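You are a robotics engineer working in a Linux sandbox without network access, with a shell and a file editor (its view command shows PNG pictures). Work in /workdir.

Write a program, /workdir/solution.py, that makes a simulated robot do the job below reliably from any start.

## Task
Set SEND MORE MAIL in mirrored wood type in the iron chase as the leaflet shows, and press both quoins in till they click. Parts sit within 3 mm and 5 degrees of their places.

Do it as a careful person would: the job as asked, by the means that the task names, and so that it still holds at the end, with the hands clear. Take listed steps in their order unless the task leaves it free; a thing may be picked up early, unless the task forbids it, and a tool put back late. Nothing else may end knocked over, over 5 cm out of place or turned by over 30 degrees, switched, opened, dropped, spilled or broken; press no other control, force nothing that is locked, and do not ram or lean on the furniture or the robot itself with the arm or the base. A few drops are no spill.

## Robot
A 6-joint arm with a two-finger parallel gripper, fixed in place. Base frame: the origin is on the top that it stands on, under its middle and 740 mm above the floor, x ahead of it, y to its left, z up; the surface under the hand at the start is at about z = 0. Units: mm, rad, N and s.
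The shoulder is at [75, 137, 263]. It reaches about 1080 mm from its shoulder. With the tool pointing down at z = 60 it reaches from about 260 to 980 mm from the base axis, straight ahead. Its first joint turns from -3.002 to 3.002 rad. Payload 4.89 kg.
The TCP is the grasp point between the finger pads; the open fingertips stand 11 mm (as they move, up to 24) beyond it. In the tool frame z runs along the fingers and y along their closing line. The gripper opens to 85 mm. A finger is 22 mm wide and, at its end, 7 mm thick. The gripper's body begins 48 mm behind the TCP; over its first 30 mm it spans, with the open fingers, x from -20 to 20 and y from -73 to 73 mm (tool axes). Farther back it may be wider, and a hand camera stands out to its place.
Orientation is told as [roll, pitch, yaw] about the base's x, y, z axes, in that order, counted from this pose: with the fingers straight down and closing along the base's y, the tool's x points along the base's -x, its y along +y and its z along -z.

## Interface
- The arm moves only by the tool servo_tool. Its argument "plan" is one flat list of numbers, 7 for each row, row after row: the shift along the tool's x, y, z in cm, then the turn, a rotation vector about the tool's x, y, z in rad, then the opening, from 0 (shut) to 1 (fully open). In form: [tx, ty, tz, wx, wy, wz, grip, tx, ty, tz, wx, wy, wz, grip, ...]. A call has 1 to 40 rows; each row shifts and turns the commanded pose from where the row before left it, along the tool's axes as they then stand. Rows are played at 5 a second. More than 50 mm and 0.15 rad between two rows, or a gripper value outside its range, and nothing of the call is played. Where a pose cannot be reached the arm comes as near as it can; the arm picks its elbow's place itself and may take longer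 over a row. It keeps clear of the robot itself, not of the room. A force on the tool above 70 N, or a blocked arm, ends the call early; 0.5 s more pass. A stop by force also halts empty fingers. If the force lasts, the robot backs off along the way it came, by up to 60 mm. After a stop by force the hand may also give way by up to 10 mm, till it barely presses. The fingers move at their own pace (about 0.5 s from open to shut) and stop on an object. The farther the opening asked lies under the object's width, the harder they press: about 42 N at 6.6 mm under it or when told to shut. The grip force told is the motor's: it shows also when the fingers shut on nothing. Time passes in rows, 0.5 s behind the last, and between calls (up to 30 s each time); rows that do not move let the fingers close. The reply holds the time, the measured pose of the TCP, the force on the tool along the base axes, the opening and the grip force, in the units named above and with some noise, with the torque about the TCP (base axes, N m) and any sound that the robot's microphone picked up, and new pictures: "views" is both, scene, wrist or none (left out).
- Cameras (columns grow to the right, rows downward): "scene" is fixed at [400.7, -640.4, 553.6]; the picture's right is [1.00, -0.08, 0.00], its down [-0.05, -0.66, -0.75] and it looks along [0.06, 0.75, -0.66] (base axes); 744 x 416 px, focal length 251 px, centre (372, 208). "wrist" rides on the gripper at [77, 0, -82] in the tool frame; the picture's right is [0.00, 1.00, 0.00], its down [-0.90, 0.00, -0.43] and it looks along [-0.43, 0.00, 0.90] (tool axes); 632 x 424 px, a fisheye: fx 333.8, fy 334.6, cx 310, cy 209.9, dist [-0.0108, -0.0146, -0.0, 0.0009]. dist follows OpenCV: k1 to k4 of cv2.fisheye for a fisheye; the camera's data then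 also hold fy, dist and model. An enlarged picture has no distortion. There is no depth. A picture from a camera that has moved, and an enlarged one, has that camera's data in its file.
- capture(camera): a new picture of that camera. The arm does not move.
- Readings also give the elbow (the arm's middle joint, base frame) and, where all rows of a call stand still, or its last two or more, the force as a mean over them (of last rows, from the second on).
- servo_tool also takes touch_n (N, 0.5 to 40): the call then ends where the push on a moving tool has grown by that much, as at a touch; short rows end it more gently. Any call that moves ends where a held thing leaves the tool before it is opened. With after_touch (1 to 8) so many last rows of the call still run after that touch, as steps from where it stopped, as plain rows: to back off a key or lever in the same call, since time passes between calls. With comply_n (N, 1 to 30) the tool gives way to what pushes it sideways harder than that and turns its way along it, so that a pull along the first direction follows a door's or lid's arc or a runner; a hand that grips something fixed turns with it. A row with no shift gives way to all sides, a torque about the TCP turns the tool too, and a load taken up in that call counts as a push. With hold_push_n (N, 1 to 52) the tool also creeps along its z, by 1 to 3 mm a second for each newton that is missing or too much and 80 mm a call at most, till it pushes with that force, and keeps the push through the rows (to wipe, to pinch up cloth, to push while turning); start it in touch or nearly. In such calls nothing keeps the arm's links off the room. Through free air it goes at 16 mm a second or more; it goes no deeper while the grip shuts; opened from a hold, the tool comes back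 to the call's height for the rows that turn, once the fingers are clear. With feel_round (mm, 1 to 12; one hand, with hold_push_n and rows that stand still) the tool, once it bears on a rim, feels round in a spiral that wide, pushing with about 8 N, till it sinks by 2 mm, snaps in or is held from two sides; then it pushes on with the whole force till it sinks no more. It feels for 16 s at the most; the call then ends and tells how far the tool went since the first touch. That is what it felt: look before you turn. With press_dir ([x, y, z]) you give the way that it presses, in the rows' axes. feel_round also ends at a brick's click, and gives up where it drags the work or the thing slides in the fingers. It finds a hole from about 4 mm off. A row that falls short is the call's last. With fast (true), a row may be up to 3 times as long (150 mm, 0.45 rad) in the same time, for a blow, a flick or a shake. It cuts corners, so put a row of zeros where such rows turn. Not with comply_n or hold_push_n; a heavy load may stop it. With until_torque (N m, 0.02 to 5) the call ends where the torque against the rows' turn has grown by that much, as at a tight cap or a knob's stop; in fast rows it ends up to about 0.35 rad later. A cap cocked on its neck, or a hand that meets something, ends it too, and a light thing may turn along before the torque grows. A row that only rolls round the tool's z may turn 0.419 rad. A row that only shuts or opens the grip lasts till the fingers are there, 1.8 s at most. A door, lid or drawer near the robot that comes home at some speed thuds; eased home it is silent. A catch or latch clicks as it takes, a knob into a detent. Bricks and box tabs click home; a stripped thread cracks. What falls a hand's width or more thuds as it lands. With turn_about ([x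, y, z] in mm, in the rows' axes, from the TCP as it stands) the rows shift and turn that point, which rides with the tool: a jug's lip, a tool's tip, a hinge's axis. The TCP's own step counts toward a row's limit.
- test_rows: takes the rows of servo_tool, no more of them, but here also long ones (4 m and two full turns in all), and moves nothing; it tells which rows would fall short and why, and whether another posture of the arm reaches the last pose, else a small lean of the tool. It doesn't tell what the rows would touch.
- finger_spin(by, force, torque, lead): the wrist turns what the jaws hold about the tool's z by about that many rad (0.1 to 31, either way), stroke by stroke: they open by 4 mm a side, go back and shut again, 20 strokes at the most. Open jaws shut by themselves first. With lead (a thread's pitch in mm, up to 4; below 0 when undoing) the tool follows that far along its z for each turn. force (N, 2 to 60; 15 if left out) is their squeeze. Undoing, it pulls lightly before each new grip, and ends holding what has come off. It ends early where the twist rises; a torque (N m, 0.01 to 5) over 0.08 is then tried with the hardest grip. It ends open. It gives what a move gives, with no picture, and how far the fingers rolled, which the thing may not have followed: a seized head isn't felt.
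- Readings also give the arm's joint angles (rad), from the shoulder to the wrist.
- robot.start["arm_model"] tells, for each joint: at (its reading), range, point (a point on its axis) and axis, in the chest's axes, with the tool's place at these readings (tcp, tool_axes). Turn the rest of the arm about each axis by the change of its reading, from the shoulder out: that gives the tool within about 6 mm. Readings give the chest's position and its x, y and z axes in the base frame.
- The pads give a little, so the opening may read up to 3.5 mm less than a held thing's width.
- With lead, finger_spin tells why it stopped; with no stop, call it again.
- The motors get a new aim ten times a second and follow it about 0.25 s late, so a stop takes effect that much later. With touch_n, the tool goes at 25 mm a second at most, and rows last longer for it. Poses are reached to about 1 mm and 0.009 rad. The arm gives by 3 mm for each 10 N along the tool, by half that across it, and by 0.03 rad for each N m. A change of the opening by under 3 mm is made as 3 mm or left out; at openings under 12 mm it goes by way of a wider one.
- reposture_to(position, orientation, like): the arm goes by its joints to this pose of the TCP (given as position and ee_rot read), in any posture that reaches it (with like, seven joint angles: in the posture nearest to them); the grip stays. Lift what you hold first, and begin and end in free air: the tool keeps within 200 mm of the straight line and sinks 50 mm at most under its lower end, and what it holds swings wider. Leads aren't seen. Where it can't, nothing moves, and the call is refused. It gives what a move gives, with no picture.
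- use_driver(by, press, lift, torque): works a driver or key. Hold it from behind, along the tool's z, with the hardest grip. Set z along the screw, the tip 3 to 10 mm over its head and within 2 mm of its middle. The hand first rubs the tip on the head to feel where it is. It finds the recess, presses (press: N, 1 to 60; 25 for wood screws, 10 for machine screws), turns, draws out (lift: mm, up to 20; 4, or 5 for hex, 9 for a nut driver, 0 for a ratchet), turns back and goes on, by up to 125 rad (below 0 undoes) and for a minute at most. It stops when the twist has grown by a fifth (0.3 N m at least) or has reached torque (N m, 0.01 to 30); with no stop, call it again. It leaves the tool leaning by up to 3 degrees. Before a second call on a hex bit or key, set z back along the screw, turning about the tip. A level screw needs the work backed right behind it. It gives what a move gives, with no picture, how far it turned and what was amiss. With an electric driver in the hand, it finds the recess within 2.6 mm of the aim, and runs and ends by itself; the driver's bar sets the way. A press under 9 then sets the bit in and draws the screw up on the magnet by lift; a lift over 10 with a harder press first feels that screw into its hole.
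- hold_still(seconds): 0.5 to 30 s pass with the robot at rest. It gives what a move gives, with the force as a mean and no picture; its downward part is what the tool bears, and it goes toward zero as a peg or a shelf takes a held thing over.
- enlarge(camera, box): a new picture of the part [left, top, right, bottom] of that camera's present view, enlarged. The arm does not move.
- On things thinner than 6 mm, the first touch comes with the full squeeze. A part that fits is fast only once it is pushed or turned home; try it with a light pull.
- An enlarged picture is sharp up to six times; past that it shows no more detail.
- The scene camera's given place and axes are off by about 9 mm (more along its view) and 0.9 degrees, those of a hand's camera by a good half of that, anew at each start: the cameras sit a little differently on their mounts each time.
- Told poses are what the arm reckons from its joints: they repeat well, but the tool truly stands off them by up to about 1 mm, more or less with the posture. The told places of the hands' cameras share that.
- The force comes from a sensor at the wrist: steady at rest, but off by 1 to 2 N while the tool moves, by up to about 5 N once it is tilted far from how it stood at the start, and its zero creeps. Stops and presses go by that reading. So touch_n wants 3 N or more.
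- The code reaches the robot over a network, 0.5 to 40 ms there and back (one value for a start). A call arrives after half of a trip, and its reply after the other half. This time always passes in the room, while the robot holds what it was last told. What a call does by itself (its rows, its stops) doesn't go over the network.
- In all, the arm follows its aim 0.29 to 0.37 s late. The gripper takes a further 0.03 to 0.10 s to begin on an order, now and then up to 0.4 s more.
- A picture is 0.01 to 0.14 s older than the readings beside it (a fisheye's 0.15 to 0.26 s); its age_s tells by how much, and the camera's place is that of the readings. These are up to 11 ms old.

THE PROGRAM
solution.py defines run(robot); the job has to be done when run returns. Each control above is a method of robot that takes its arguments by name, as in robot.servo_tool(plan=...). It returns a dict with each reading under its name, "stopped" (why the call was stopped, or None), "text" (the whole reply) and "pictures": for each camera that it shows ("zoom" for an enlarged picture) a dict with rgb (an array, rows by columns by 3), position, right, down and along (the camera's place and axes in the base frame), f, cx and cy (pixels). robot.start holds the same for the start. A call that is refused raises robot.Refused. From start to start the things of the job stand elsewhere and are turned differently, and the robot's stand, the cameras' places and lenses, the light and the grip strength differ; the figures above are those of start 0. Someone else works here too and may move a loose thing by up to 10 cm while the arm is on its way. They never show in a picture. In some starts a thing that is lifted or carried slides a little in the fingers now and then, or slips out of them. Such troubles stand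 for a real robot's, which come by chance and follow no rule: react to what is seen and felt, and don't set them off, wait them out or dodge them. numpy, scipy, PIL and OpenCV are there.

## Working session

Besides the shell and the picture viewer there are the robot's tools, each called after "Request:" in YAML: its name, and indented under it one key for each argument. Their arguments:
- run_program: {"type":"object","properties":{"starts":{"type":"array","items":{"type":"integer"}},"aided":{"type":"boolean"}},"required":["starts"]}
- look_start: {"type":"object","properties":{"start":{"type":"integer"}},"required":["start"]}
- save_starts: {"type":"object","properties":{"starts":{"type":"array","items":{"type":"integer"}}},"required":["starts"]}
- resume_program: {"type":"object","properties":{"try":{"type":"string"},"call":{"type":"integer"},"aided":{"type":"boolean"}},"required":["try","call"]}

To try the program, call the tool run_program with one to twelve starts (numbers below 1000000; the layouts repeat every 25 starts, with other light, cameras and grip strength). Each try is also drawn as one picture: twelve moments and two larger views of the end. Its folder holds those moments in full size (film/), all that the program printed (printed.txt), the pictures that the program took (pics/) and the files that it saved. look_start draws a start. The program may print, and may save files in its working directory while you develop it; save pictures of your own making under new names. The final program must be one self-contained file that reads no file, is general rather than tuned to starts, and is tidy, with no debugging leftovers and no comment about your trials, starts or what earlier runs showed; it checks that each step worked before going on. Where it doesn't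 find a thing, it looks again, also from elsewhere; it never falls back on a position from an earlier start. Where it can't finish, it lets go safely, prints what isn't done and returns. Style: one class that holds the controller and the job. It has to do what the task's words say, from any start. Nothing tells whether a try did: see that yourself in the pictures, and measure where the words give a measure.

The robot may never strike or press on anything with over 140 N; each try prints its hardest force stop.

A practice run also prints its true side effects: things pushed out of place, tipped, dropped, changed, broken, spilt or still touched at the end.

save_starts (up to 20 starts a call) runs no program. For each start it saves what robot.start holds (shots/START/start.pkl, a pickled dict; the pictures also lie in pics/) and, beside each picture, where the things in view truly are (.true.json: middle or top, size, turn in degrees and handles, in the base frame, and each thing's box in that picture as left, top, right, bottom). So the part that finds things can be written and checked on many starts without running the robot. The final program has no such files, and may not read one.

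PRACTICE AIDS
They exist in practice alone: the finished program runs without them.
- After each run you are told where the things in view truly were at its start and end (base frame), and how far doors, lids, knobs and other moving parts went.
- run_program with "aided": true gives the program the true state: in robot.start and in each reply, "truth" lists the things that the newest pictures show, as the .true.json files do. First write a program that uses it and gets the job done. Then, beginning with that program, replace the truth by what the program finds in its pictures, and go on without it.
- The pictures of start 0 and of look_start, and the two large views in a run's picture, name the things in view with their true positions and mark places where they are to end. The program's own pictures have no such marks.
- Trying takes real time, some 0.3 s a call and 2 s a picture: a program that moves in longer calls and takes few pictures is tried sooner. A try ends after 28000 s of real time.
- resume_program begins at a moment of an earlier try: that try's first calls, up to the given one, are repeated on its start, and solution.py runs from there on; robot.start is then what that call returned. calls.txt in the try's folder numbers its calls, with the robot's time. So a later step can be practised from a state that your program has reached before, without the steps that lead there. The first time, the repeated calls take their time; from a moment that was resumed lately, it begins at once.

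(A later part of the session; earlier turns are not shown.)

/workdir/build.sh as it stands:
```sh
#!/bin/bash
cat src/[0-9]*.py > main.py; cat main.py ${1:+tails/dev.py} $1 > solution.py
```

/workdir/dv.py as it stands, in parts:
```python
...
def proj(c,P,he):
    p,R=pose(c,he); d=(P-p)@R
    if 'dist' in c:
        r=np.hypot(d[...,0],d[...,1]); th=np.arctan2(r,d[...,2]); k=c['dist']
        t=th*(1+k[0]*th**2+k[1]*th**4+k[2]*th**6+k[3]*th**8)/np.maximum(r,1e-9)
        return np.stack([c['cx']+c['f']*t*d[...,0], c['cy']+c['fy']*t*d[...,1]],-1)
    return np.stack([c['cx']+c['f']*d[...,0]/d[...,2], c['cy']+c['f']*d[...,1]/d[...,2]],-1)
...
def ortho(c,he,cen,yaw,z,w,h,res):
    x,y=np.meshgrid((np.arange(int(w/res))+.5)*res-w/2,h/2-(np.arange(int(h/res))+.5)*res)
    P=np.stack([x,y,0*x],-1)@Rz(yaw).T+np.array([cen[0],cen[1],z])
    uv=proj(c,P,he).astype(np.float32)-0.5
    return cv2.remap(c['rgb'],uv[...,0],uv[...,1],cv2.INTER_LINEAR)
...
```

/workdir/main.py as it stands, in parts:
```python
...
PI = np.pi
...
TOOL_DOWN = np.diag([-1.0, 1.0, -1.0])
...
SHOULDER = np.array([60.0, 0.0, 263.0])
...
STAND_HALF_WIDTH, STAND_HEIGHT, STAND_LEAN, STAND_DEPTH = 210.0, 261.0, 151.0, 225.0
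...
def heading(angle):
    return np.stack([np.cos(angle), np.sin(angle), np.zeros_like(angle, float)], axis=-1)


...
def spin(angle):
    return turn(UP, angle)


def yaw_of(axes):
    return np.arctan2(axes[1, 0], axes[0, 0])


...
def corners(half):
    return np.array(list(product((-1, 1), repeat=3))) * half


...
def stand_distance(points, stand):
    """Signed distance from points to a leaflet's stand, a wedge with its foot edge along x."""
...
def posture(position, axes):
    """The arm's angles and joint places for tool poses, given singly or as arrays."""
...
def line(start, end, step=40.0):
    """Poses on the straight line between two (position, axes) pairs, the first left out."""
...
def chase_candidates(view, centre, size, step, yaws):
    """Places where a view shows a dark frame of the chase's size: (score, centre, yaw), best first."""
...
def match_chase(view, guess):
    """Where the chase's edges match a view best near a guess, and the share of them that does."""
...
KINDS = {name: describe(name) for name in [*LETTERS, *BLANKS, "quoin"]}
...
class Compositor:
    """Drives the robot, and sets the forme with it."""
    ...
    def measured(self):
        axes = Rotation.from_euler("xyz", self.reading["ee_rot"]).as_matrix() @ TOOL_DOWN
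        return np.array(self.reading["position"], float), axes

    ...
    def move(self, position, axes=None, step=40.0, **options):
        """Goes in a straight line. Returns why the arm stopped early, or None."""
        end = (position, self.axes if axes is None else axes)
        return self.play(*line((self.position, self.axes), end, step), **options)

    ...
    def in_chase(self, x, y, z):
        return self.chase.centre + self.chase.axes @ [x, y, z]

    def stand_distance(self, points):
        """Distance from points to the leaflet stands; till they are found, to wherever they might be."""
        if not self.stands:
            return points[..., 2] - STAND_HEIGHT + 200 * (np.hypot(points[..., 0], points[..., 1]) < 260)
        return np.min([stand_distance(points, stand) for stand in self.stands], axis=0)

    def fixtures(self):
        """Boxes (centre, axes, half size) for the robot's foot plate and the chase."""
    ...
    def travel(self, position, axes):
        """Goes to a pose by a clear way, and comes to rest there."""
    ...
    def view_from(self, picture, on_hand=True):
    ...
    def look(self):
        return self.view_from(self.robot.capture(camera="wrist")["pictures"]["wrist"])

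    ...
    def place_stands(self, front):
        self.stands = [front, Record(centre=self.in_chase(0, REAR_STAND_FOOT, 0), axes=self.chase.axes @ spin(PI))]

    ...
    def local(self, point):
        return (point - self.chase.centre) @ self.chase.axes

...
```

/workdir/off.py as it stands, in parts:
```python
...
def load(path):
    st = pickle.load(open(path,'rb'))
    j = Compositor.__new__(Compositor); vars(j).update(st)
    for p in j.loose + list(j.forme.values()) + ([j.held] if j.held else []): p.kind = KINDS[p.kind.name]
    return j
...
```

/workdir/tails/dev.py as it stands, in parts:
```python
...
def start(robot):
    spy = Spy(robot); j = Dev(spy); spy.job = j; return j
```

View /workdir/v/a.png

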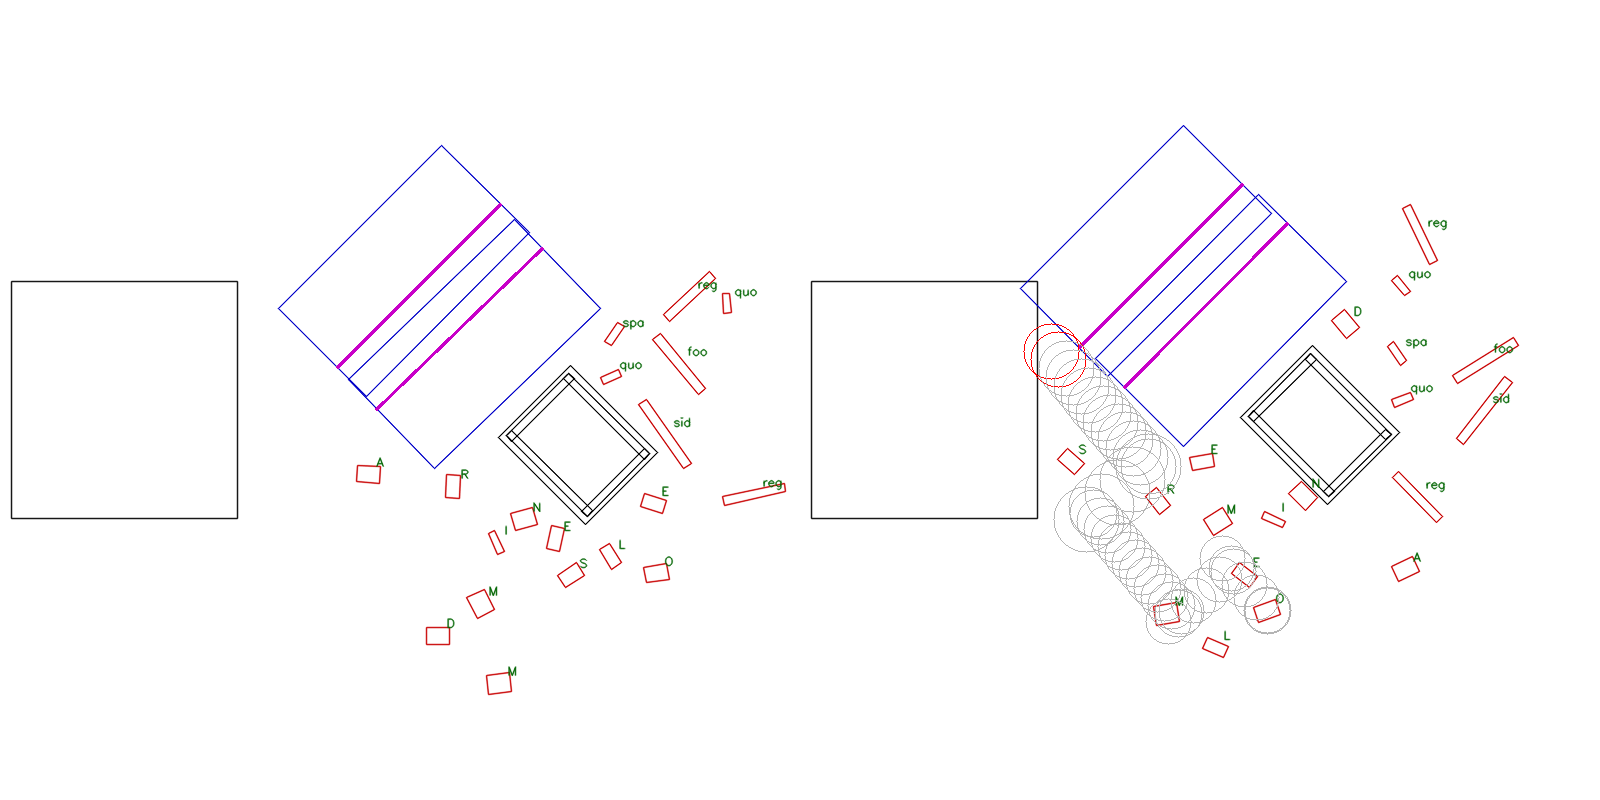

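```bash
cd /workdir; ls shots shots/10 shots/10/pics; ls runs/015_start10/pics | head -20; cat dv.py | head -40
```

```text
shots:
0
1
10
11
2
3
4
5
6
7
8
9

shots/10:
pics
start.pkl

shots/10/pics:
000_scene.json
000_scene.png
000_scene.true.json
000_wrist.json
000_wrist.png
000_wrist.true.json
000_scene.json
000_scene.png
000_wrist.json
000_wrist.png
004_wrist.json
004_wrist.png
007_wrist.json
007_wrist.png
010_zoom.json
010_zoom.png
012_zoom.json
012_zoom.png
015_zoom.json
015_zoom.png
017_zoom.json
017_zoom.png
020_zoom.json
020_zoom.png
022_zoom.json
022_zoom.png
import json,glob,cv2,numpy as np
from scipy.spatial.transform import Rotation as Rot
from scipy.ndimage import map_coordinates, gaussian_filter
from scipy.optimize import least_squares
def load(f):
    c=json.load(open(f[:-4]+'.json'))
    c={k:(np.array(v) if isinstance(v,list) else v) for k,v in c.items()}
    c['rgb']=cv2.imread(f)[:,:,::-1].copy(); c['file']=f; return c
def pose(c,he):
    R=np.array([c['right'],c['down'],c['along']]).T
    U,_,V=np.linalg.svd(R);R=U@V
    return c['position']+R@he[:3],R@Rot.from_rotvec(he[3:]).as_matrix()
def proj(c,P,he):
    p,R=pose(c,he); d=(P-p)@R
    if 'dist' in c:
        r=np.hypot(d[...,0],d[...,1]); th=np.arctan2(r,d[...,2]); k=c['dist']
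        t=th*(1+k[0]*th**2+k[1]*th**4+k[2]*th**6+k[3]*th**8)/np.maximum(r,1e-9)
        return np.stack([c['cx']+c['f']*t*d[...,0], c['cy']+c['fy']*t*d[...,1]],-1)
    return np.stack([c['cx']+c['f']*d[...,0]/d[...,2], c['cy']+c['f']*d[...,1]/d[...,2]],-1)
def Rz(a): return Rot.from_rotvec([0,0,a]).as_matrix()
def ortho(c,he,cen,yaw,z,w,h,res):
    x,y=np.meshgrid((np.arange(int(w/res))+.5)*res-w/2,h/2-(np.arange(int(h/res))+.5)*res)
    P=np.stack([x,y,0*x],-1)@Rz(yaw).T+np.array([cen[0],cen[1],z])
    uv=proj(c,P,he).astype(np.float32)-0.5
    return cv2.remap(c['rgb'],uv[...,0],uv[...,1],cv2.INTER_LINEAR)
def ray(c,u,v,he):
    p,R=pose(c,he); x=(u-c['cx'])/c['f']; y=(v-c['cy'])/c.get('fy',c['f'])
    if 'dist' in c:
        t=np.hypot(x,y); th=t;k=c['dist']
        for _ in range(10): th=t/(1+k[0]*th**2+k[1]*th**4+k[2]*th**6+k[3]*th**8)
        d=np.array([np.sin(th)*x/t,np.sin(th)*y/t,np.cos(th)])
    else: d=np.array([x,y,1.]); d/=np.linalg.norm(d)
    return p,R@d
def tri(rays):
    A=sum(np.eye(3)-np.outer(d,d) for p,d in rays); b=sum((np.eye(3)-np.outer(d,d))@p for p,d in rays)
    X=np.linalg.solve(A,b); return X,[np.linalg.norm(np.cross(X-p,d)) for p,d in rays]
```

```bash
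cd /workdir; cat > t8.py <<'EOF'
from off import *
import dv
ims=[]
for s,fs in ((10,['000_scene','000_wrist','004_wrist','007_wrist']),):
    j=load(f'runs/015_start{s}/state_survey.pkl')
    for f in fs:
        c=dv.load(f'runs/015_start{s}/pics/{f}.png'); im=cv2.resize(c['rgb'][:,:,::-1],None,fx=2,fy=2,interpolation=cv2.INTER_CUBIC)
        he=j.mount*('wrist' in f)
        def L(a,b,col):
            p=dv.proj(c,np.linspace(a,b,20),he)*2; cv2.polylines(im,[np.clip(p,-3000,3000).astype(np.int32)],False,col,1,cv2.LINE_AA)
        for st in j.stands:
            prof=[(0,0),(STAND_LEAN,STAND_HEIGHT),(STAND_DEPTH,STAND_HEIGHT),(STAND_DEPTH,0),(0,0)]
            W=lambda x,p: st.centre+st.axes@[x,*p]
            for a,b in zip(prof,prof[1:]):
                for x in (-210,210): L(W(x,a),W(x,b),(0,0,255))
                L(W(-210,a),W(210,a),(0,0,255))
        cc,a,h=j.fixtures()[0]; pts=cc+corners(h)
        for p in pts:
            for q in pts:
                if (p!=q).sum()==1: L(p,q,(255,255,0))
        ims.append(im[:832,:1264] if 'wrist' in f else im[:832,:1264])
cv2.imwrite('v/a.png',cv2.resize(np.vstack([np.hstack(ims[:2]),np.hstack(ims[2:])]),None,fx=.75,fy=.75,interpolation=cv2.INTER_AREA))
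EOF
python3 t8.py
```

```text
(no output)
```

View /workdir/v/a.png

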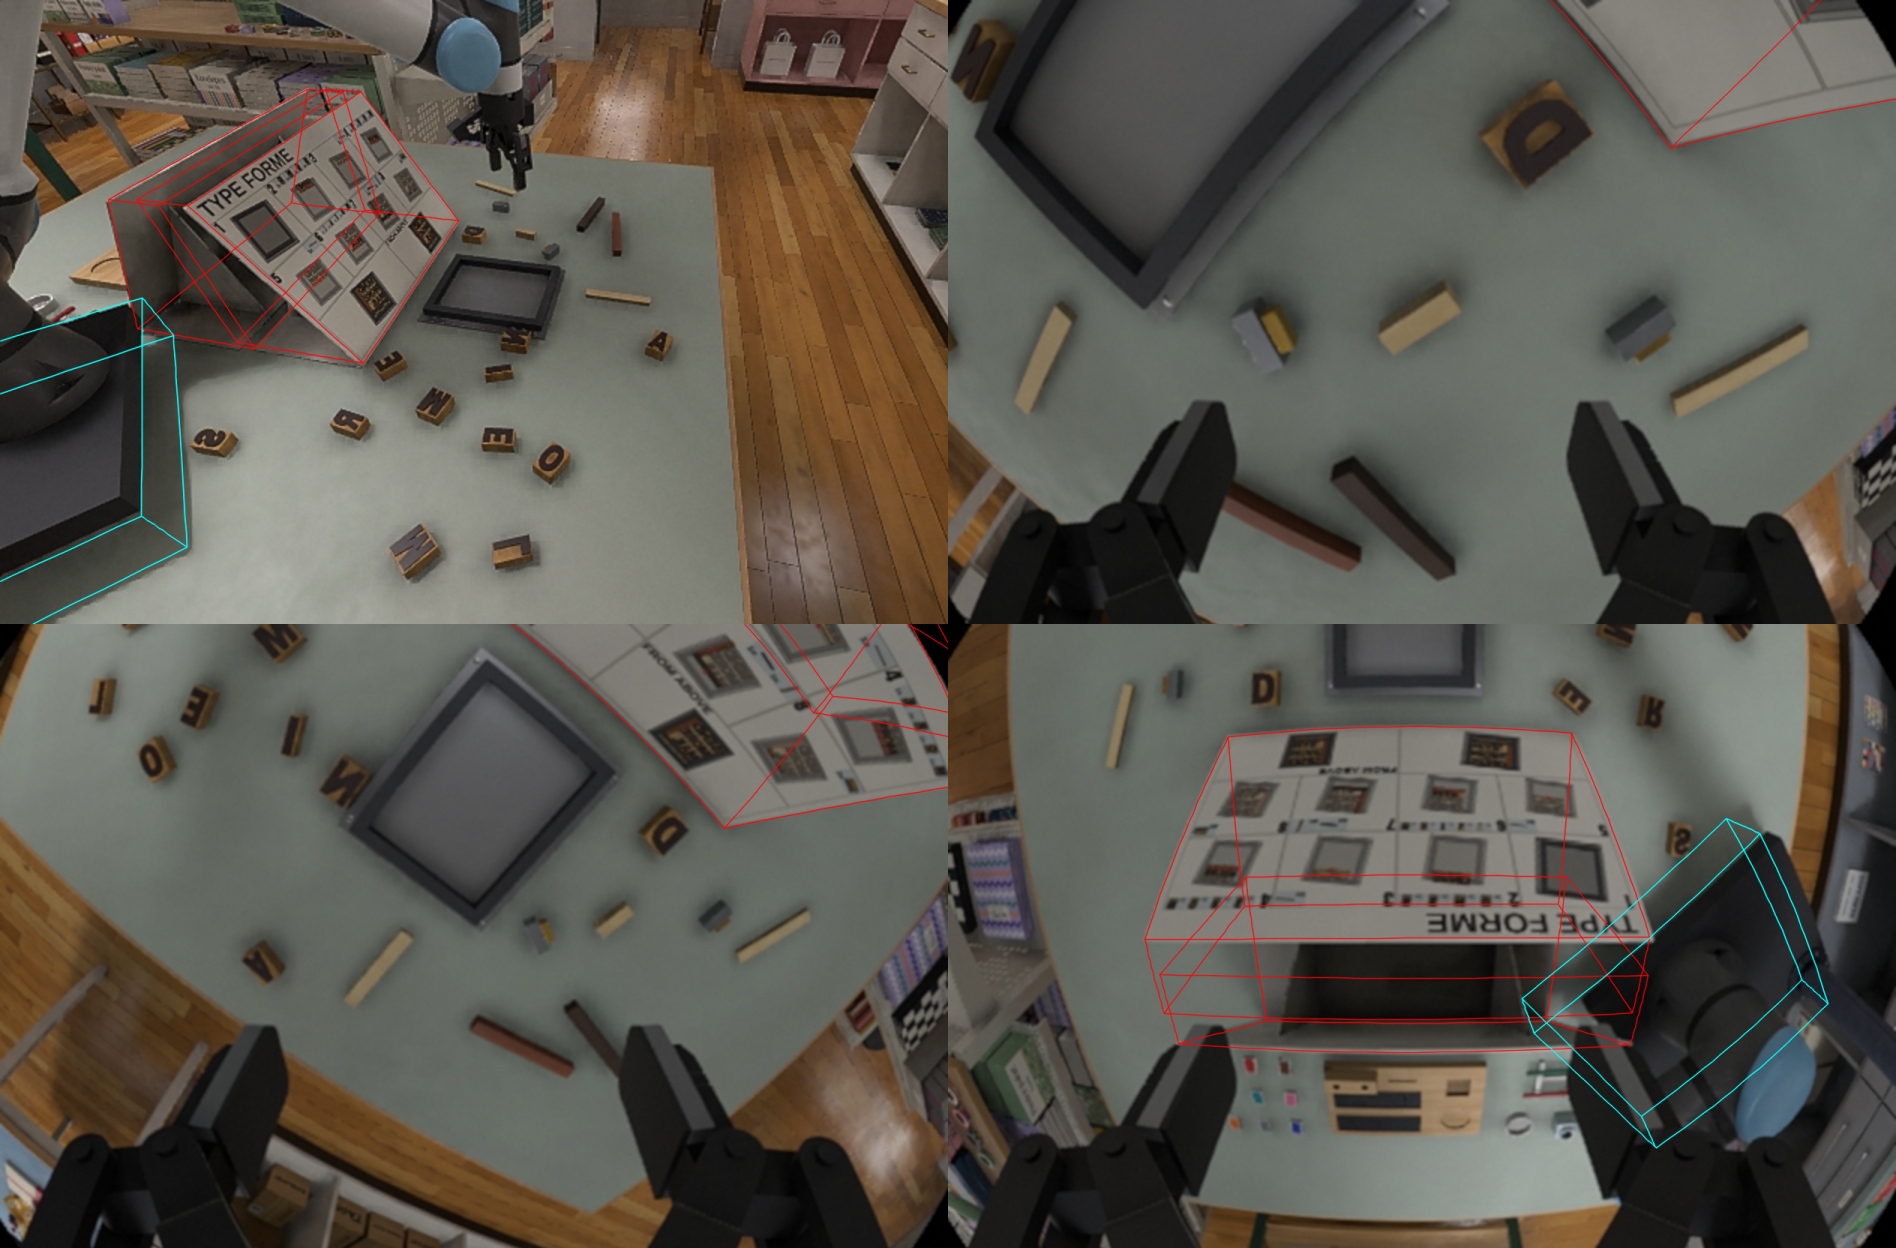

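```bash
cd /workdir; cat > t9.py <<'EOF'
from off import *
import json
for s in range(12):
    st=pickle.load(open(f'shots/{s}/start.pkl','rb'))
    j=Compositor(Record(start=st))
    v=j.view_from(st['pictures']['scene'],False)
    c=chase_candidates(v,(600,0),900,4,np.arange(0,PI,PI/60))[0]
    m=match_chase(v,Record(centre=c[1],axes=spin(c[2])))
    yaw=yaw_of(m.axes)%PI
    j.chase=Record(centre=m.centre*[1,1,0],axes=spin(yaw))
    j.place_stands(Record(centre=j.in_chase(0,140,0),axes=j.chase.axes))
    b=np.radians(np.arange(-90,20,2.))
    d=j.stand_distance(SHOULDER+158*heading(b+PI/2))-60
    tr=json.load(open(f'shots/{s}/pics/000_scene.true.json'))
    tr=tr if isinstance(tr,list) else tr['things']
    P=np.array([t.get('middle',t.get('top')) for t in tr]); r=np.linalg.norm(P[:,:2],axis=1)
    print(s,m.centre.round(),np.degrees(yaw).round(1),round(m.score,2),'base in chase',j.local(np.zeros(3)).round(),'shoulder gap',d.min().round(),np.degrees(b[d.argmin()]).round(),'r',r.min().round(),tr[r.argmin()].get('name'),r.max().round(),tr[r.argmax()].get('name'), st['arm_model']['joints'][0]['point'] if s==0 and 'joints' in st['arm_model'] else '')
EOF
python3 t9.py
```

```text
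Traceback (most recent call last):
  File "/workdir/t9.py", line 16, in <module>
    P=np.array([t.get('middle',t.get('top')) for t in tr]); r=np.linalg.norm(P[:,:2],axis=1)
                                                                             ~^^^^^^
IndexError: too many indices for array: array is 1-dimensional, but 2 were indexed
```

```bash
cd /workdir; head -c 500 shots/0/pics/000_scene.true.json
```

```text
{"time_s": 0.0, "things": [{"name": "side furniture strip", "centre": [917.0, -63.0, 8.0], "size": [17.0, 143.0, 16.0], "yaw": 36.0, "tilt": 0, "foot_top_z": [0.0, 16.0], "box": [492, 192, 539, 220]}, {"name": "letter s block", "centre": [747.0, -319.0, 12.0], "size": [27.0, 42.0, 23.0], "yaw": -57.0, "tilt": 0, "foot_top_z": [0.0, 23.0], "box": [489, 267, 510, 287]}, {"name": "letter e block", "centre": [719.0, -251.0, 12.0], "size": [24.0, 42.0, 23.0], "yaw": -12.0, "tilt": 0, "foot_top_z": [0
```

```bash
cd /workdir; sed -i "s/t.get('middle',t.get('top'))/t['centre']/" t9.py; python3 t9.py
```

```text
0 [758. -71.   6.] 45.3 0.54 base in chase [-483.  589.    0.] shoulder gap 47.0 -72.0 r 404.0 letter a block 1094.0 thin reglet strip 
1 [690. -19. -14.] 48.3 0.46 base in chase [-445.  527.    0.] shoulder gap -10.0 -62.0 r 328.0 letter m block 1020.0 thin reglet strip 
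2 [733. -87.   4.] 45.9 0.53 base in chase [-448.  587.    0.] shoulder gap 17.0 -76.0 r 475.0 letter n block 1022.0 side furniture strip 
3 [674. -90.  14.] 41.7 0.58 base in chase [-443.  515.    0.] shoulder gap -19.0 -66.0 r 398.0 letter s block 1080.0 thin reglet strip 
4 [ 350. -460.   -6.] 90.6 0.78 base in chase [463. 346.   0.] shoulder gap 228.0 -90.0 r 411.0 side furniture strip 1043.0 letter n block 
5 [654.  25.  14.] 44.0 0.53 base in chase [-488.  437.    0.] shoulder gap 17.0 -46.0 r 266.0 letter m block 1052.0 thin reglet strip 
6 [714. -87.  -4.] 45.7 0.67 base in chase [-437.  572.    0.] shoulder gap 0.0 -76.0 r 443.0 letter e block 967.0 thin reglet strip 
7 [647. -22.  -2.] 138.3 0.74 base in chase [497. 414.   0.] shoulder gap 66.0 -90.0 r 333.0 thin reglet strip 1055.0 letter m block 
8 [693. -67.   2.] 44.7 0.8 base in chase [-445.  534.    0.] shoulder gap -9.0 -68.0 r 350.0 letter d block 1063.0 side furniture strip 
9 [ 764. -449.  -14.] 126.3 0.15 base in chase [815. 350.   0.] shoulder gap 426.0 -90.0 r 338.0 letter m block 1012.0 blank spacer 
10 [657. -53.  -2.] 44.7 0.71 base in chase [-430.  500.    0.] shoulder gap -34.0 -60.0 r 231.0 letter s block 953.0 side furniture strip 
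11 [ 340. -474.  -10.] 93.3 0.76 base in chase [493. 312.   0.] shoulder gap 260.0 -90.0 r 418.0 thin reglet strip 966.0 letter e block 
```

```bash
cd /workdir; cat >> tails/dev.py <<'EOF'
def resume(robot, path):
    j = start(robot); st = pickle.load(open('/workdir/runs/' + path, 'rb')); j.robot.n = st.pop('call'); vars(j).update(st)
    for p in j.loose + list(j.forme.values()) + ([j.held] if j.held else []): p.kind = KINDS[p.kind.name]
    j.look()
    return j
EOF
cat > tails/x.py <<'EOF'
def run(robot):
    j = resume(robot, '015_start10/state_survey.pkl')
    a0 = posture(j.position, j.axes).angles; print(np.degrees(a0), j.position)
    p = np.array([520, -60, 400.]); j.travel(p, TOOL_DOWN)
    for k in range(1, 17):
        R = spin(-0.07 * k)
        st = j.move(SHOULDER + R @ (p - SHOULDER), R @ TOOL_DOWN, step=10)
        print(np.degrees(j.reading['joint angles'][0]).round(), st, j.reading['ft_force'], (j.measured()[0] - j.position))
        if st: break
    robot.capture(camera='scene')
EOF
./build.sh tails/x.py; python3 -c "
import pickle; print(pickle.load(open('runs/015_start10/state_survey.pkl','rb'))['call'], pickle.load(open('runs/015_start0/state_survey.pkl','rb'))['call'])"; tail -3 runs/015_start10/calls.txt | cut -c1-200
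```

```text
74 72
72 103.1 s enlarge
73 103.5 s enlarge
74 103.6 s enlarge
```

Request:
resume_program:
  try: "015_start10"
  call: 74

```text
start 10: the program ran to its end; ended at 134 s after 19 calls; force stops 0; side effects: none; picture: runs/016_start10/film.png
truly, at the start (base frame, mm): side furniture strip middle [953.0, -19.0, 8.0], turned -37.0 degrees; letter s block middle [202.0, -112.0, 12.0], turned 47.0 degrees; letter e block middle [439.0, -112.0, 12.0], turned -81.0 degrees; letter n block middle [624.0, -174.0, 12.0], turned -135.0 degrees; letter d block middle [700.0, 137.0, 12.0], turned 42.0 degrees; thin reglet strip middle [831.0, -176.0, 4.0], turned -46.0 degrees; letter m block middle [468.0, -220.0, 12.0], turned 121.0 degrees; letter o block middle [558.0, -382.0, 12.0], turned 109.0 degrees; letter r block middle [360.0, -183.0, 12.0], turned 37.0 degrees; letter e block middle [517.0, -317.0, 12.0], turned 54.0 degrees; thin reglet strip middle [835.0, 300.0, 4.0], turned -65.0 degrees; letter m block middle [375.0, -387.0, 12.0], turned 99.0 degrees; letter a block middle [809.0, -307.0, 12.0], turned -64.0 degrees; letter i block middle [570.0, -217.0, 12.0], turned -114.0 degrees; letter l block middle [465.0, -448.0, 12.0], turned 69.0 degrees; blank spacer middle [794.0, 84.0, 8.0], turned -144.0 degrees
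truly, at the end (base frame, mm): side furniture strip middle [953.0, -19.0, 8.0], turned -37.0 degrees; letter s block middle [202.0, -112.0, 12.0], turned 47.0 degrees; letter e block middle [442.0, -119.0, 12.0], turned -86.0 degrees; letter n block middle [624.0, -174.0, 12.0], turned -135.0 degrees; letter d block middle [700.0, 137.0, 12.0], turned 42.0 degrees; thin reglet strip middle [831.0, -176.0, 4.0], turned -46.0 degrees; letter m block middle [468.0, -220.0, 12.0], turned 121.0 degrees; letter o block middle [558.0, -382.0, 12.0], turned 109.0 degrees; letter r block middle [360.0, -183.0, 12.0], turned 37.0 degrees; letter e block middle [517.0, -317.0, 12.0], turned 54.0 degrees; thin reglet strip middle [835.0, 300.0, 4.0], turned -65.0 degrees; letter m block middle [375.0, -387.0, 12.0], turned 99.0 degrees; letter a block middle [809.0, -307.0, 12.0], turned -64.0 degrees; letter i block middle [570.0, -217.0, 12.0], turned -114.0 degrees; letter l block middle [465.0, -448.0, 12.0], turned 69.0 degrees; blank spacer middle [794.0, 84.0, 8.0], turned -144.0 degrees
[  -1.    14.3    0.2 -149.9] [908.8 120.4 345.5]
-28.0 None [0.6, 1.0, 0.0] [ 0.1 -0.1 -0.1]
-32.0 None [0.2, 0.4, -1.0] [ 0.3  0.1 -0.2]
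-36.0 None [0.8, -0.2, -1.3] [-0.1 -0.3 -0.1]
-40.0 None [0.2, -0.3, -0.3] [ 0.4  0.1 -0.4]
-44.0 None [-0.2, 0.9, 0.0] [ 0.2 -0.1 -0.4]
-48.0 None [0.1, 0.7, -0.5] [ 0.1 -0.2 -0.4]
-52.0 None [0.2, 1.0, -0.4] [ 0.1  0.  -0.2]
-56.0 None [0.0, 0.4, -0.5] [ 0.2 -0.4 -0.4]
-60.0 None [-0.1, 0.5, 0.3] [-0.1 -0.1 -0.1]
-64.0 None [0.4, 1.1, 0.0] [ 0.4  0.1 -0.1]
-69.0 None [0.7, 0.9, -0.5] [ 0.2 -0.  -0.1]
-72.0 None [1.1, -0.1, 1.2] [ 0.4  0.1 -0.2]
-76.0 None [1.4, 0.1, -0.2] [-0.  -0.4 -0.2]
-80.0 None [0.6, 1.2, -0.1] [ 0.1 -0.1  0.3]
-84.0 None [0.8, 0.1, -0.3] [ 0.3 -0.1  0.1]
-89.0 None [0.3, 0.5, -0.8] [ 0.3 -0.2 -0.1]
```

```bash
cd /workdir; ls runs/016_start10/film runs/016_start10/pics; cat mont.py; cat runs/016_start10/calls.txt | tail -22 | cut -c1-100
```

```text
runs/016_start10/film:
00_0s.png
01_13s.png
02_28s.png
03_36s.png
04_53s.png
05_64s.png
06_79s.png
07_91s.png
08_110s.png
09_116s.png
10_131s.png
11_134s.png

runs/016_start10/pics:
089_zoom.json
089_zoom.png
090_wrist.json
090_wrist.png
112_scene.json
112_scene.png
import sys,cv2,numpy as np
def mont(files,out,cols=3,w=500):
    ims=[]
    for f in files:
        i=cv2.imread(f) if isinstance(f,str) else f
        s=w/max(i.shape[1],i.shape[0]*1.0); i=cv2.resize(i,None,fx=s,fy=s,interpolation=cv2.INTER_AREA if s<1 else cv2.INTER_CUBIC)
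        if isinstance(f,str): cv2.putText(i,f.split('/')[-1][:-4],(3,14),0,.5,(0,255,255),1)
        ims.append(i)
    h=max(i.shape[0] for i in ims); rows=(len(ims)+cols-1)//cols
    o=np.zeros((rows*h,cols*(w+1),3),np.uint8)
    for k,i in enumerate(ims): o[k//cols*h:k//cols*h+i.shape[0],k%cols*(w+1):k%cols*(w+1)+i.shape[1]]=i
    cv2.imwrite(out,o)
if __name__=='__main__':
    mont(sys.argv[4:],sys.argv[1],int(sys.argv[2]),int(sys.argv[3]))
72 103.1 s enlarge
73 103.5 s enlarge
74 103.6 s enlarge
75 103.6 s capture
76 110.2 s servo_tool
77 111.6 s servo_tool
78 113.1 s servo_tool
79 114.6 s servo_tool
80 116.1 s servo_tool
81 117.6 s servo_tool
82 119.1 s servo_tool
83 120.6 s servo_tool
84 122.0 s servo_tool
85 123.5 s servo_tool
86 125.0 s servo_tool
87 126.5 s servo_tool
88 128.0 s servo_tool
89 129.5 s servo_tool
90 131.0 s servo_tool
91 132.4 s servo_tool
92 133.9 s servo_tool
93 133.9 s capture
```

View /workdir/runs/016_start10/film.png

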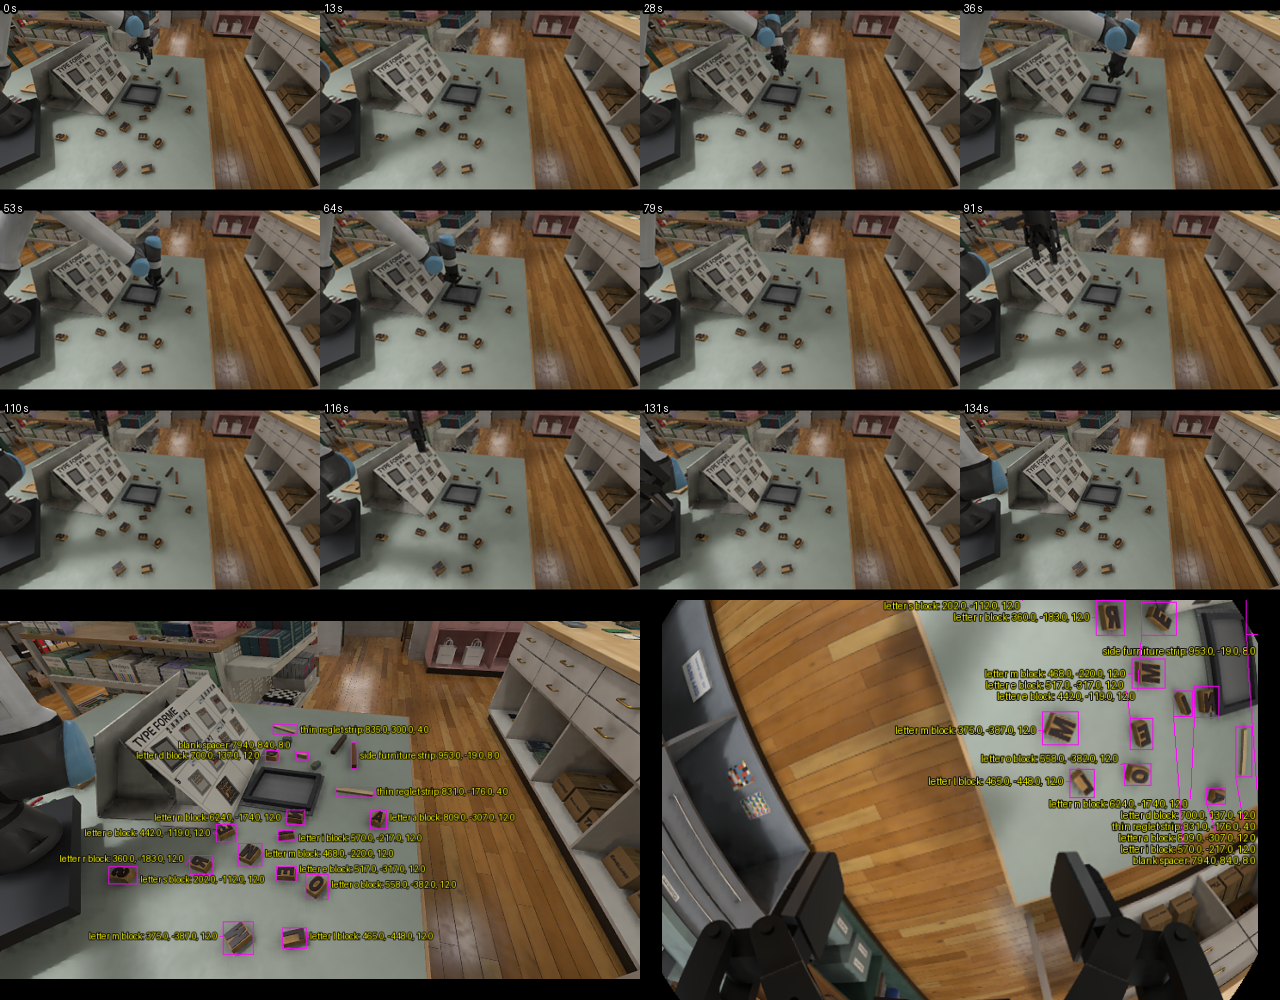

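```bash
cd /workdir; python3 -c "
import cv2,numpy as np
f=['08_110s','09_116s','10_131s','11_134s']
ims=[cv2.imread(f'runs/016_start10/film/{n}.png') for n in f]; print(ims[0].shape)
ims=[cv2.resize(i[:i.shape[0]*3//4,:i.shape[1]*6//10],None,fx=1.8,fy=1.8,interpolation=cv2.INTER_CUBIC) for i in ims]
cv2.imwrite('v/a.png',np.vstack([np.hstack(ims[:2]),np.hstack(ims[2:])]))"
```

```text
(400, 640, 3)
```

View /workdir/v/a.png

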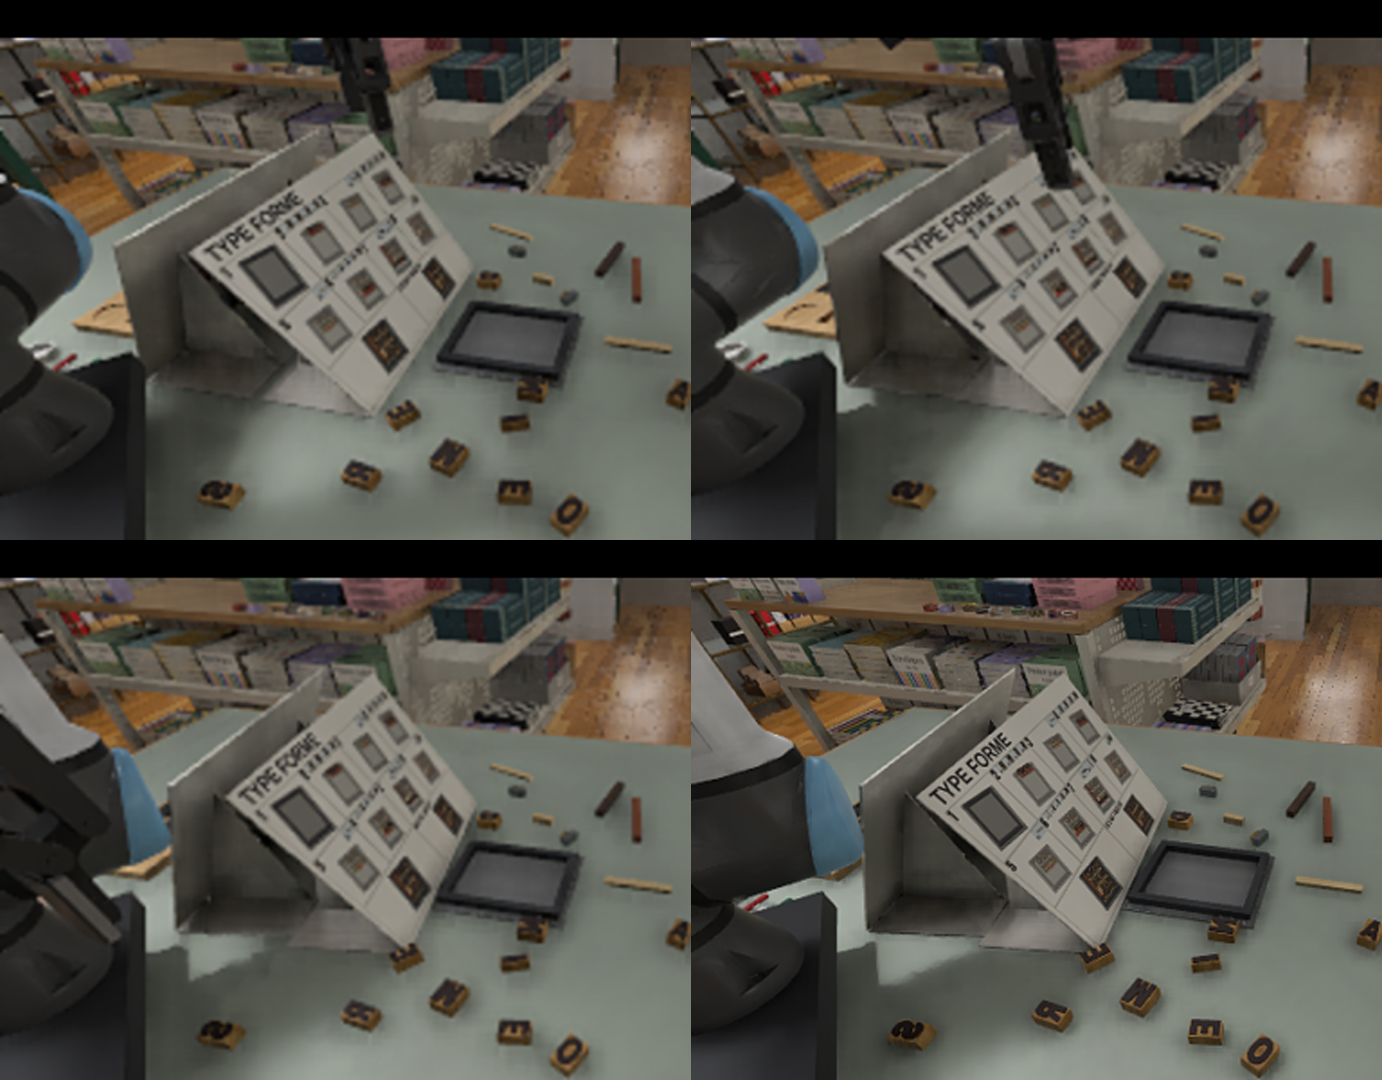

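```bash
cd /workdir
python3 - <<'EOF'
from off import *
j=load('runs/015_start10/state_survey.pkl')
b=np.radians(np.arange(-20,-100,-4.))
print(np.c_[np.degrees(b), j.stand_distance(SHOULDER+158*heading(b+PI/2))-60].T)
st=pickle.load(open('shots/10/start.pkl','rb')); print(st['arm_model'])
EOF
python3 -c "
import cv2,numpy as np
a=cv2.imread('runs/015_start10/pics/000_scene.png'); b=cv2.imread('runs/016_start10/pics/112_scene.png')
c=cv2.imread('shots/0/pics/000_scene.png')
cv2.imwrite('v/a.png',np.hstack([cv2.resize(i[20:300,0:340],None,fx=2.2,fy=2.2,interpolation=cv2.INTER_CUBIC) for i in (a,b)]))"; python3 mont.py v/b.png 3 620 shots/{1,3,4,5,7,8}/pics/000_scene.png
```

```text
[[-20.  -24.  -28.  -32.  -36.  -40.  -44.  -48.  -52.  -56.  -60.  -64.  -68.  -72.  -76.  -80.  -84.  -88.  -92.  -96. ]
 [ 42.5  32.8  23.1  13.4   3.9  -5.4 -14.4 -22.6 -29.5 -33.9 -34.4 -31.3 -27.4 -22.7 -17.4 -11.4  -4.8   2.4  10.2  18.7]]
{'at': [-0.08168, 0.64682, 0.0, 1.47306, 2.12127, 1.57097, -0.08221], 'range': [[-2.96706, 2.96706], [-1.65806, 1.95477], [0.0, 0.0], [0.03491, 2.86234], [-1.15192, 4.76475], [-2.96706, 2.96706], [-3.05433, 3.05433]], 'point': [[60.0, 0.0, 0.0], [71.3, 137.5, 0.0], [71.3, 137.5, 0.0], [315.9, -13.9, 339.2], [649.1, -41.2, 134.6], [659.5, 85.4, 134.6], [759.3, 77.2, 34.7]], 'axis': [[0.0, 0.0, 1.0], [0.0815, 0.9967, 0.0], [0.0, 0.0, 0.0], [0.0815, 0.9967, 0.0], [-0.0815, -0.9967, 0.0], [-0.9967, 0.0815, -0.0014], [0.0014, -0.0003, -1.0]], 'slides': [False, False, False, False, False, False, False], 'tcp': [759.5, 77.2, -107.3], 'tool_axes': [[-1.0, -0.0007, -0.0014], [-0.0007, 1.0, -0.0003], [0.0014, -0.0003, -1.0]]}
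```

View /workdir/v/b.png

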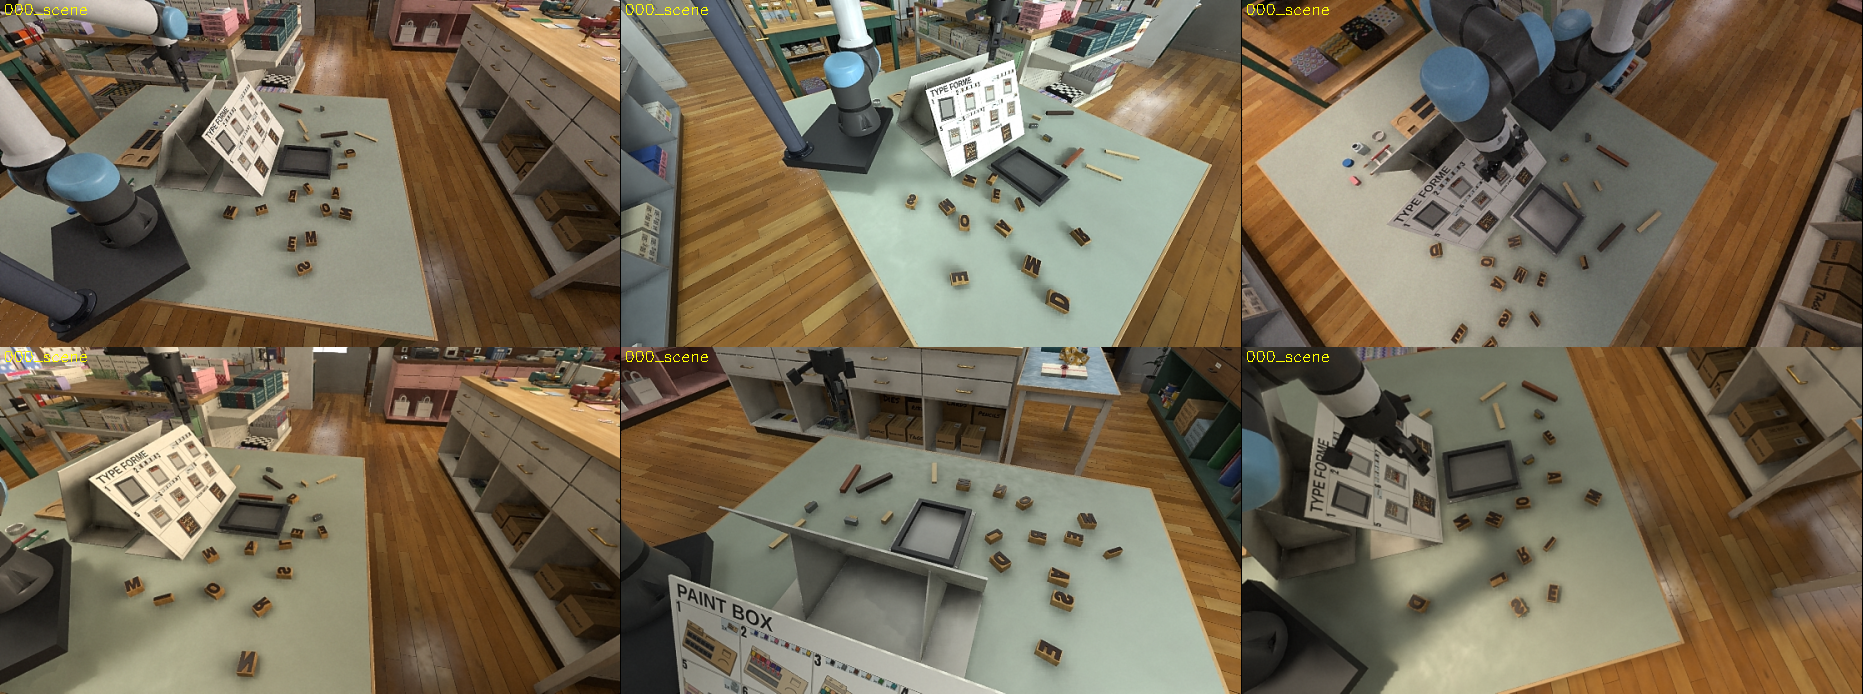

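```bash
cd /workdir
python3 - <<'EOF'
import dv,numpy as np,cv2
ims=[]
for s in (0,1,3):
    c=dv.load(f'shots/{s}/pics/000_scene.png')
    for z in (30,):
        im=dv.ortho(c,np.zeros(6),(0,0),0,z,700,700,1.2)[:,:,::-1].copy()
        im=np.clip(im.astype(float)*1.6,0,255).astype(np.uint8)
        for v in range(-300,301,100):
            k=int((v+350)/1.2); cv2.line(im,(k,0),(k,600),(0,255,255) if v else (0,0,255),1); cv2.line(im,(0,k),(600,k),(0,255,255) if v else (0,0,255),1)
        ims.append(im)
cv2.imwrite('v/a.png',np.hstack(ims))
EOF
```

```text
(no output)
```

View /workdir/v/a.png

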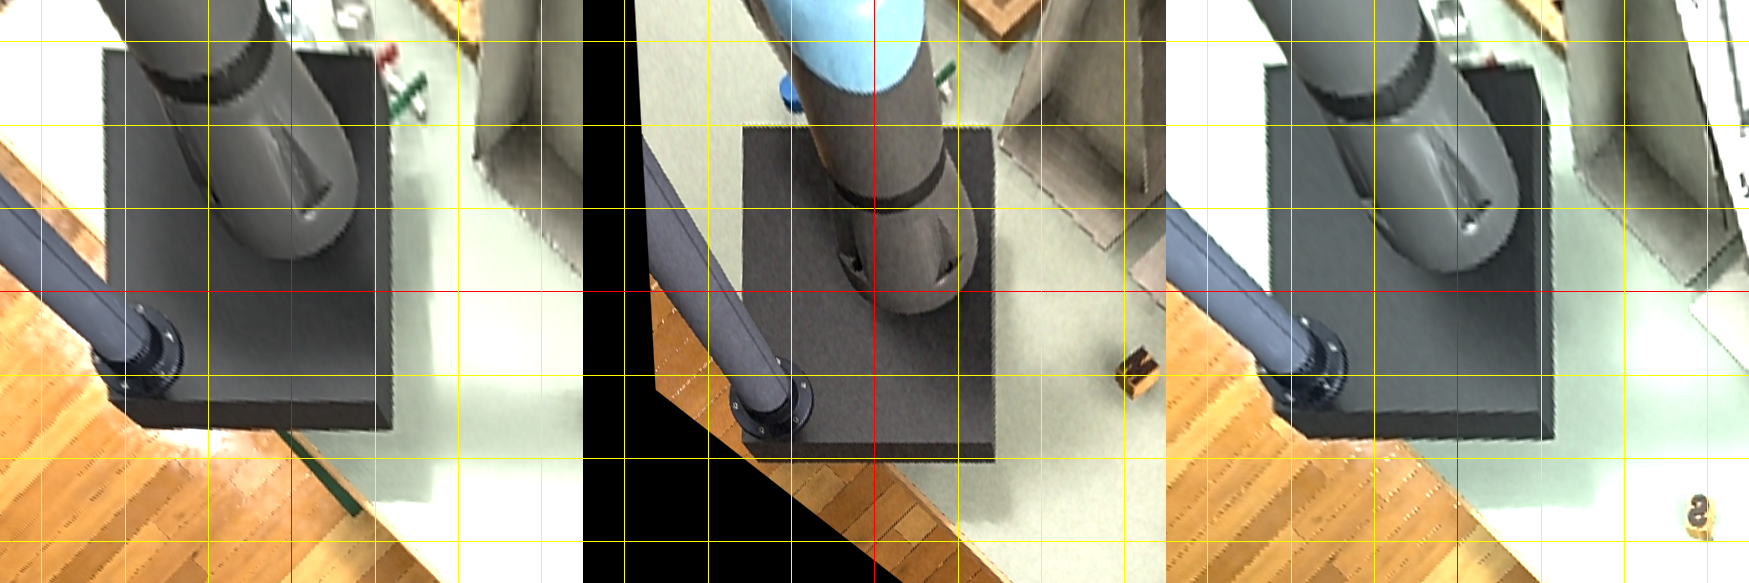

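```bash
cd /workdir; python3 - <<'EOF'
import dv,numpy as np,cv2
ims=[]
for s in (0,1,3,4):
    c=dv.load(f'shots/{s}/pics/000_scene.png'); print(c['position'])
    for z in (100,):
        im=dv.ortho(c,np.zeros(6),(0,0),0,z,600,600,1.4)[:,:,::-1].copy()
        im=np.clip(im.astype(float)*1.6,0,255).astype(np.uint8)
        for v in range(-300,301,100):
            k=int((v+300)/1.4); cv2.line(im,(k,0),(k,600),(0,255,255) if v else (0,0,255),1); cv2.line(im,(0,k),(600,k),(0,255,255) if v else (0,0,255),1)
        ims.append(im)
cv2.imwrite('v/a.png',np.hstack(ims))
EOF
```

```text
[ 400.7 -640.4  553.6]
[ 225.5 -643.   712.9]
[ 398.9 -641.2  552.8]
[ 397.5 -497.   709.9]
```

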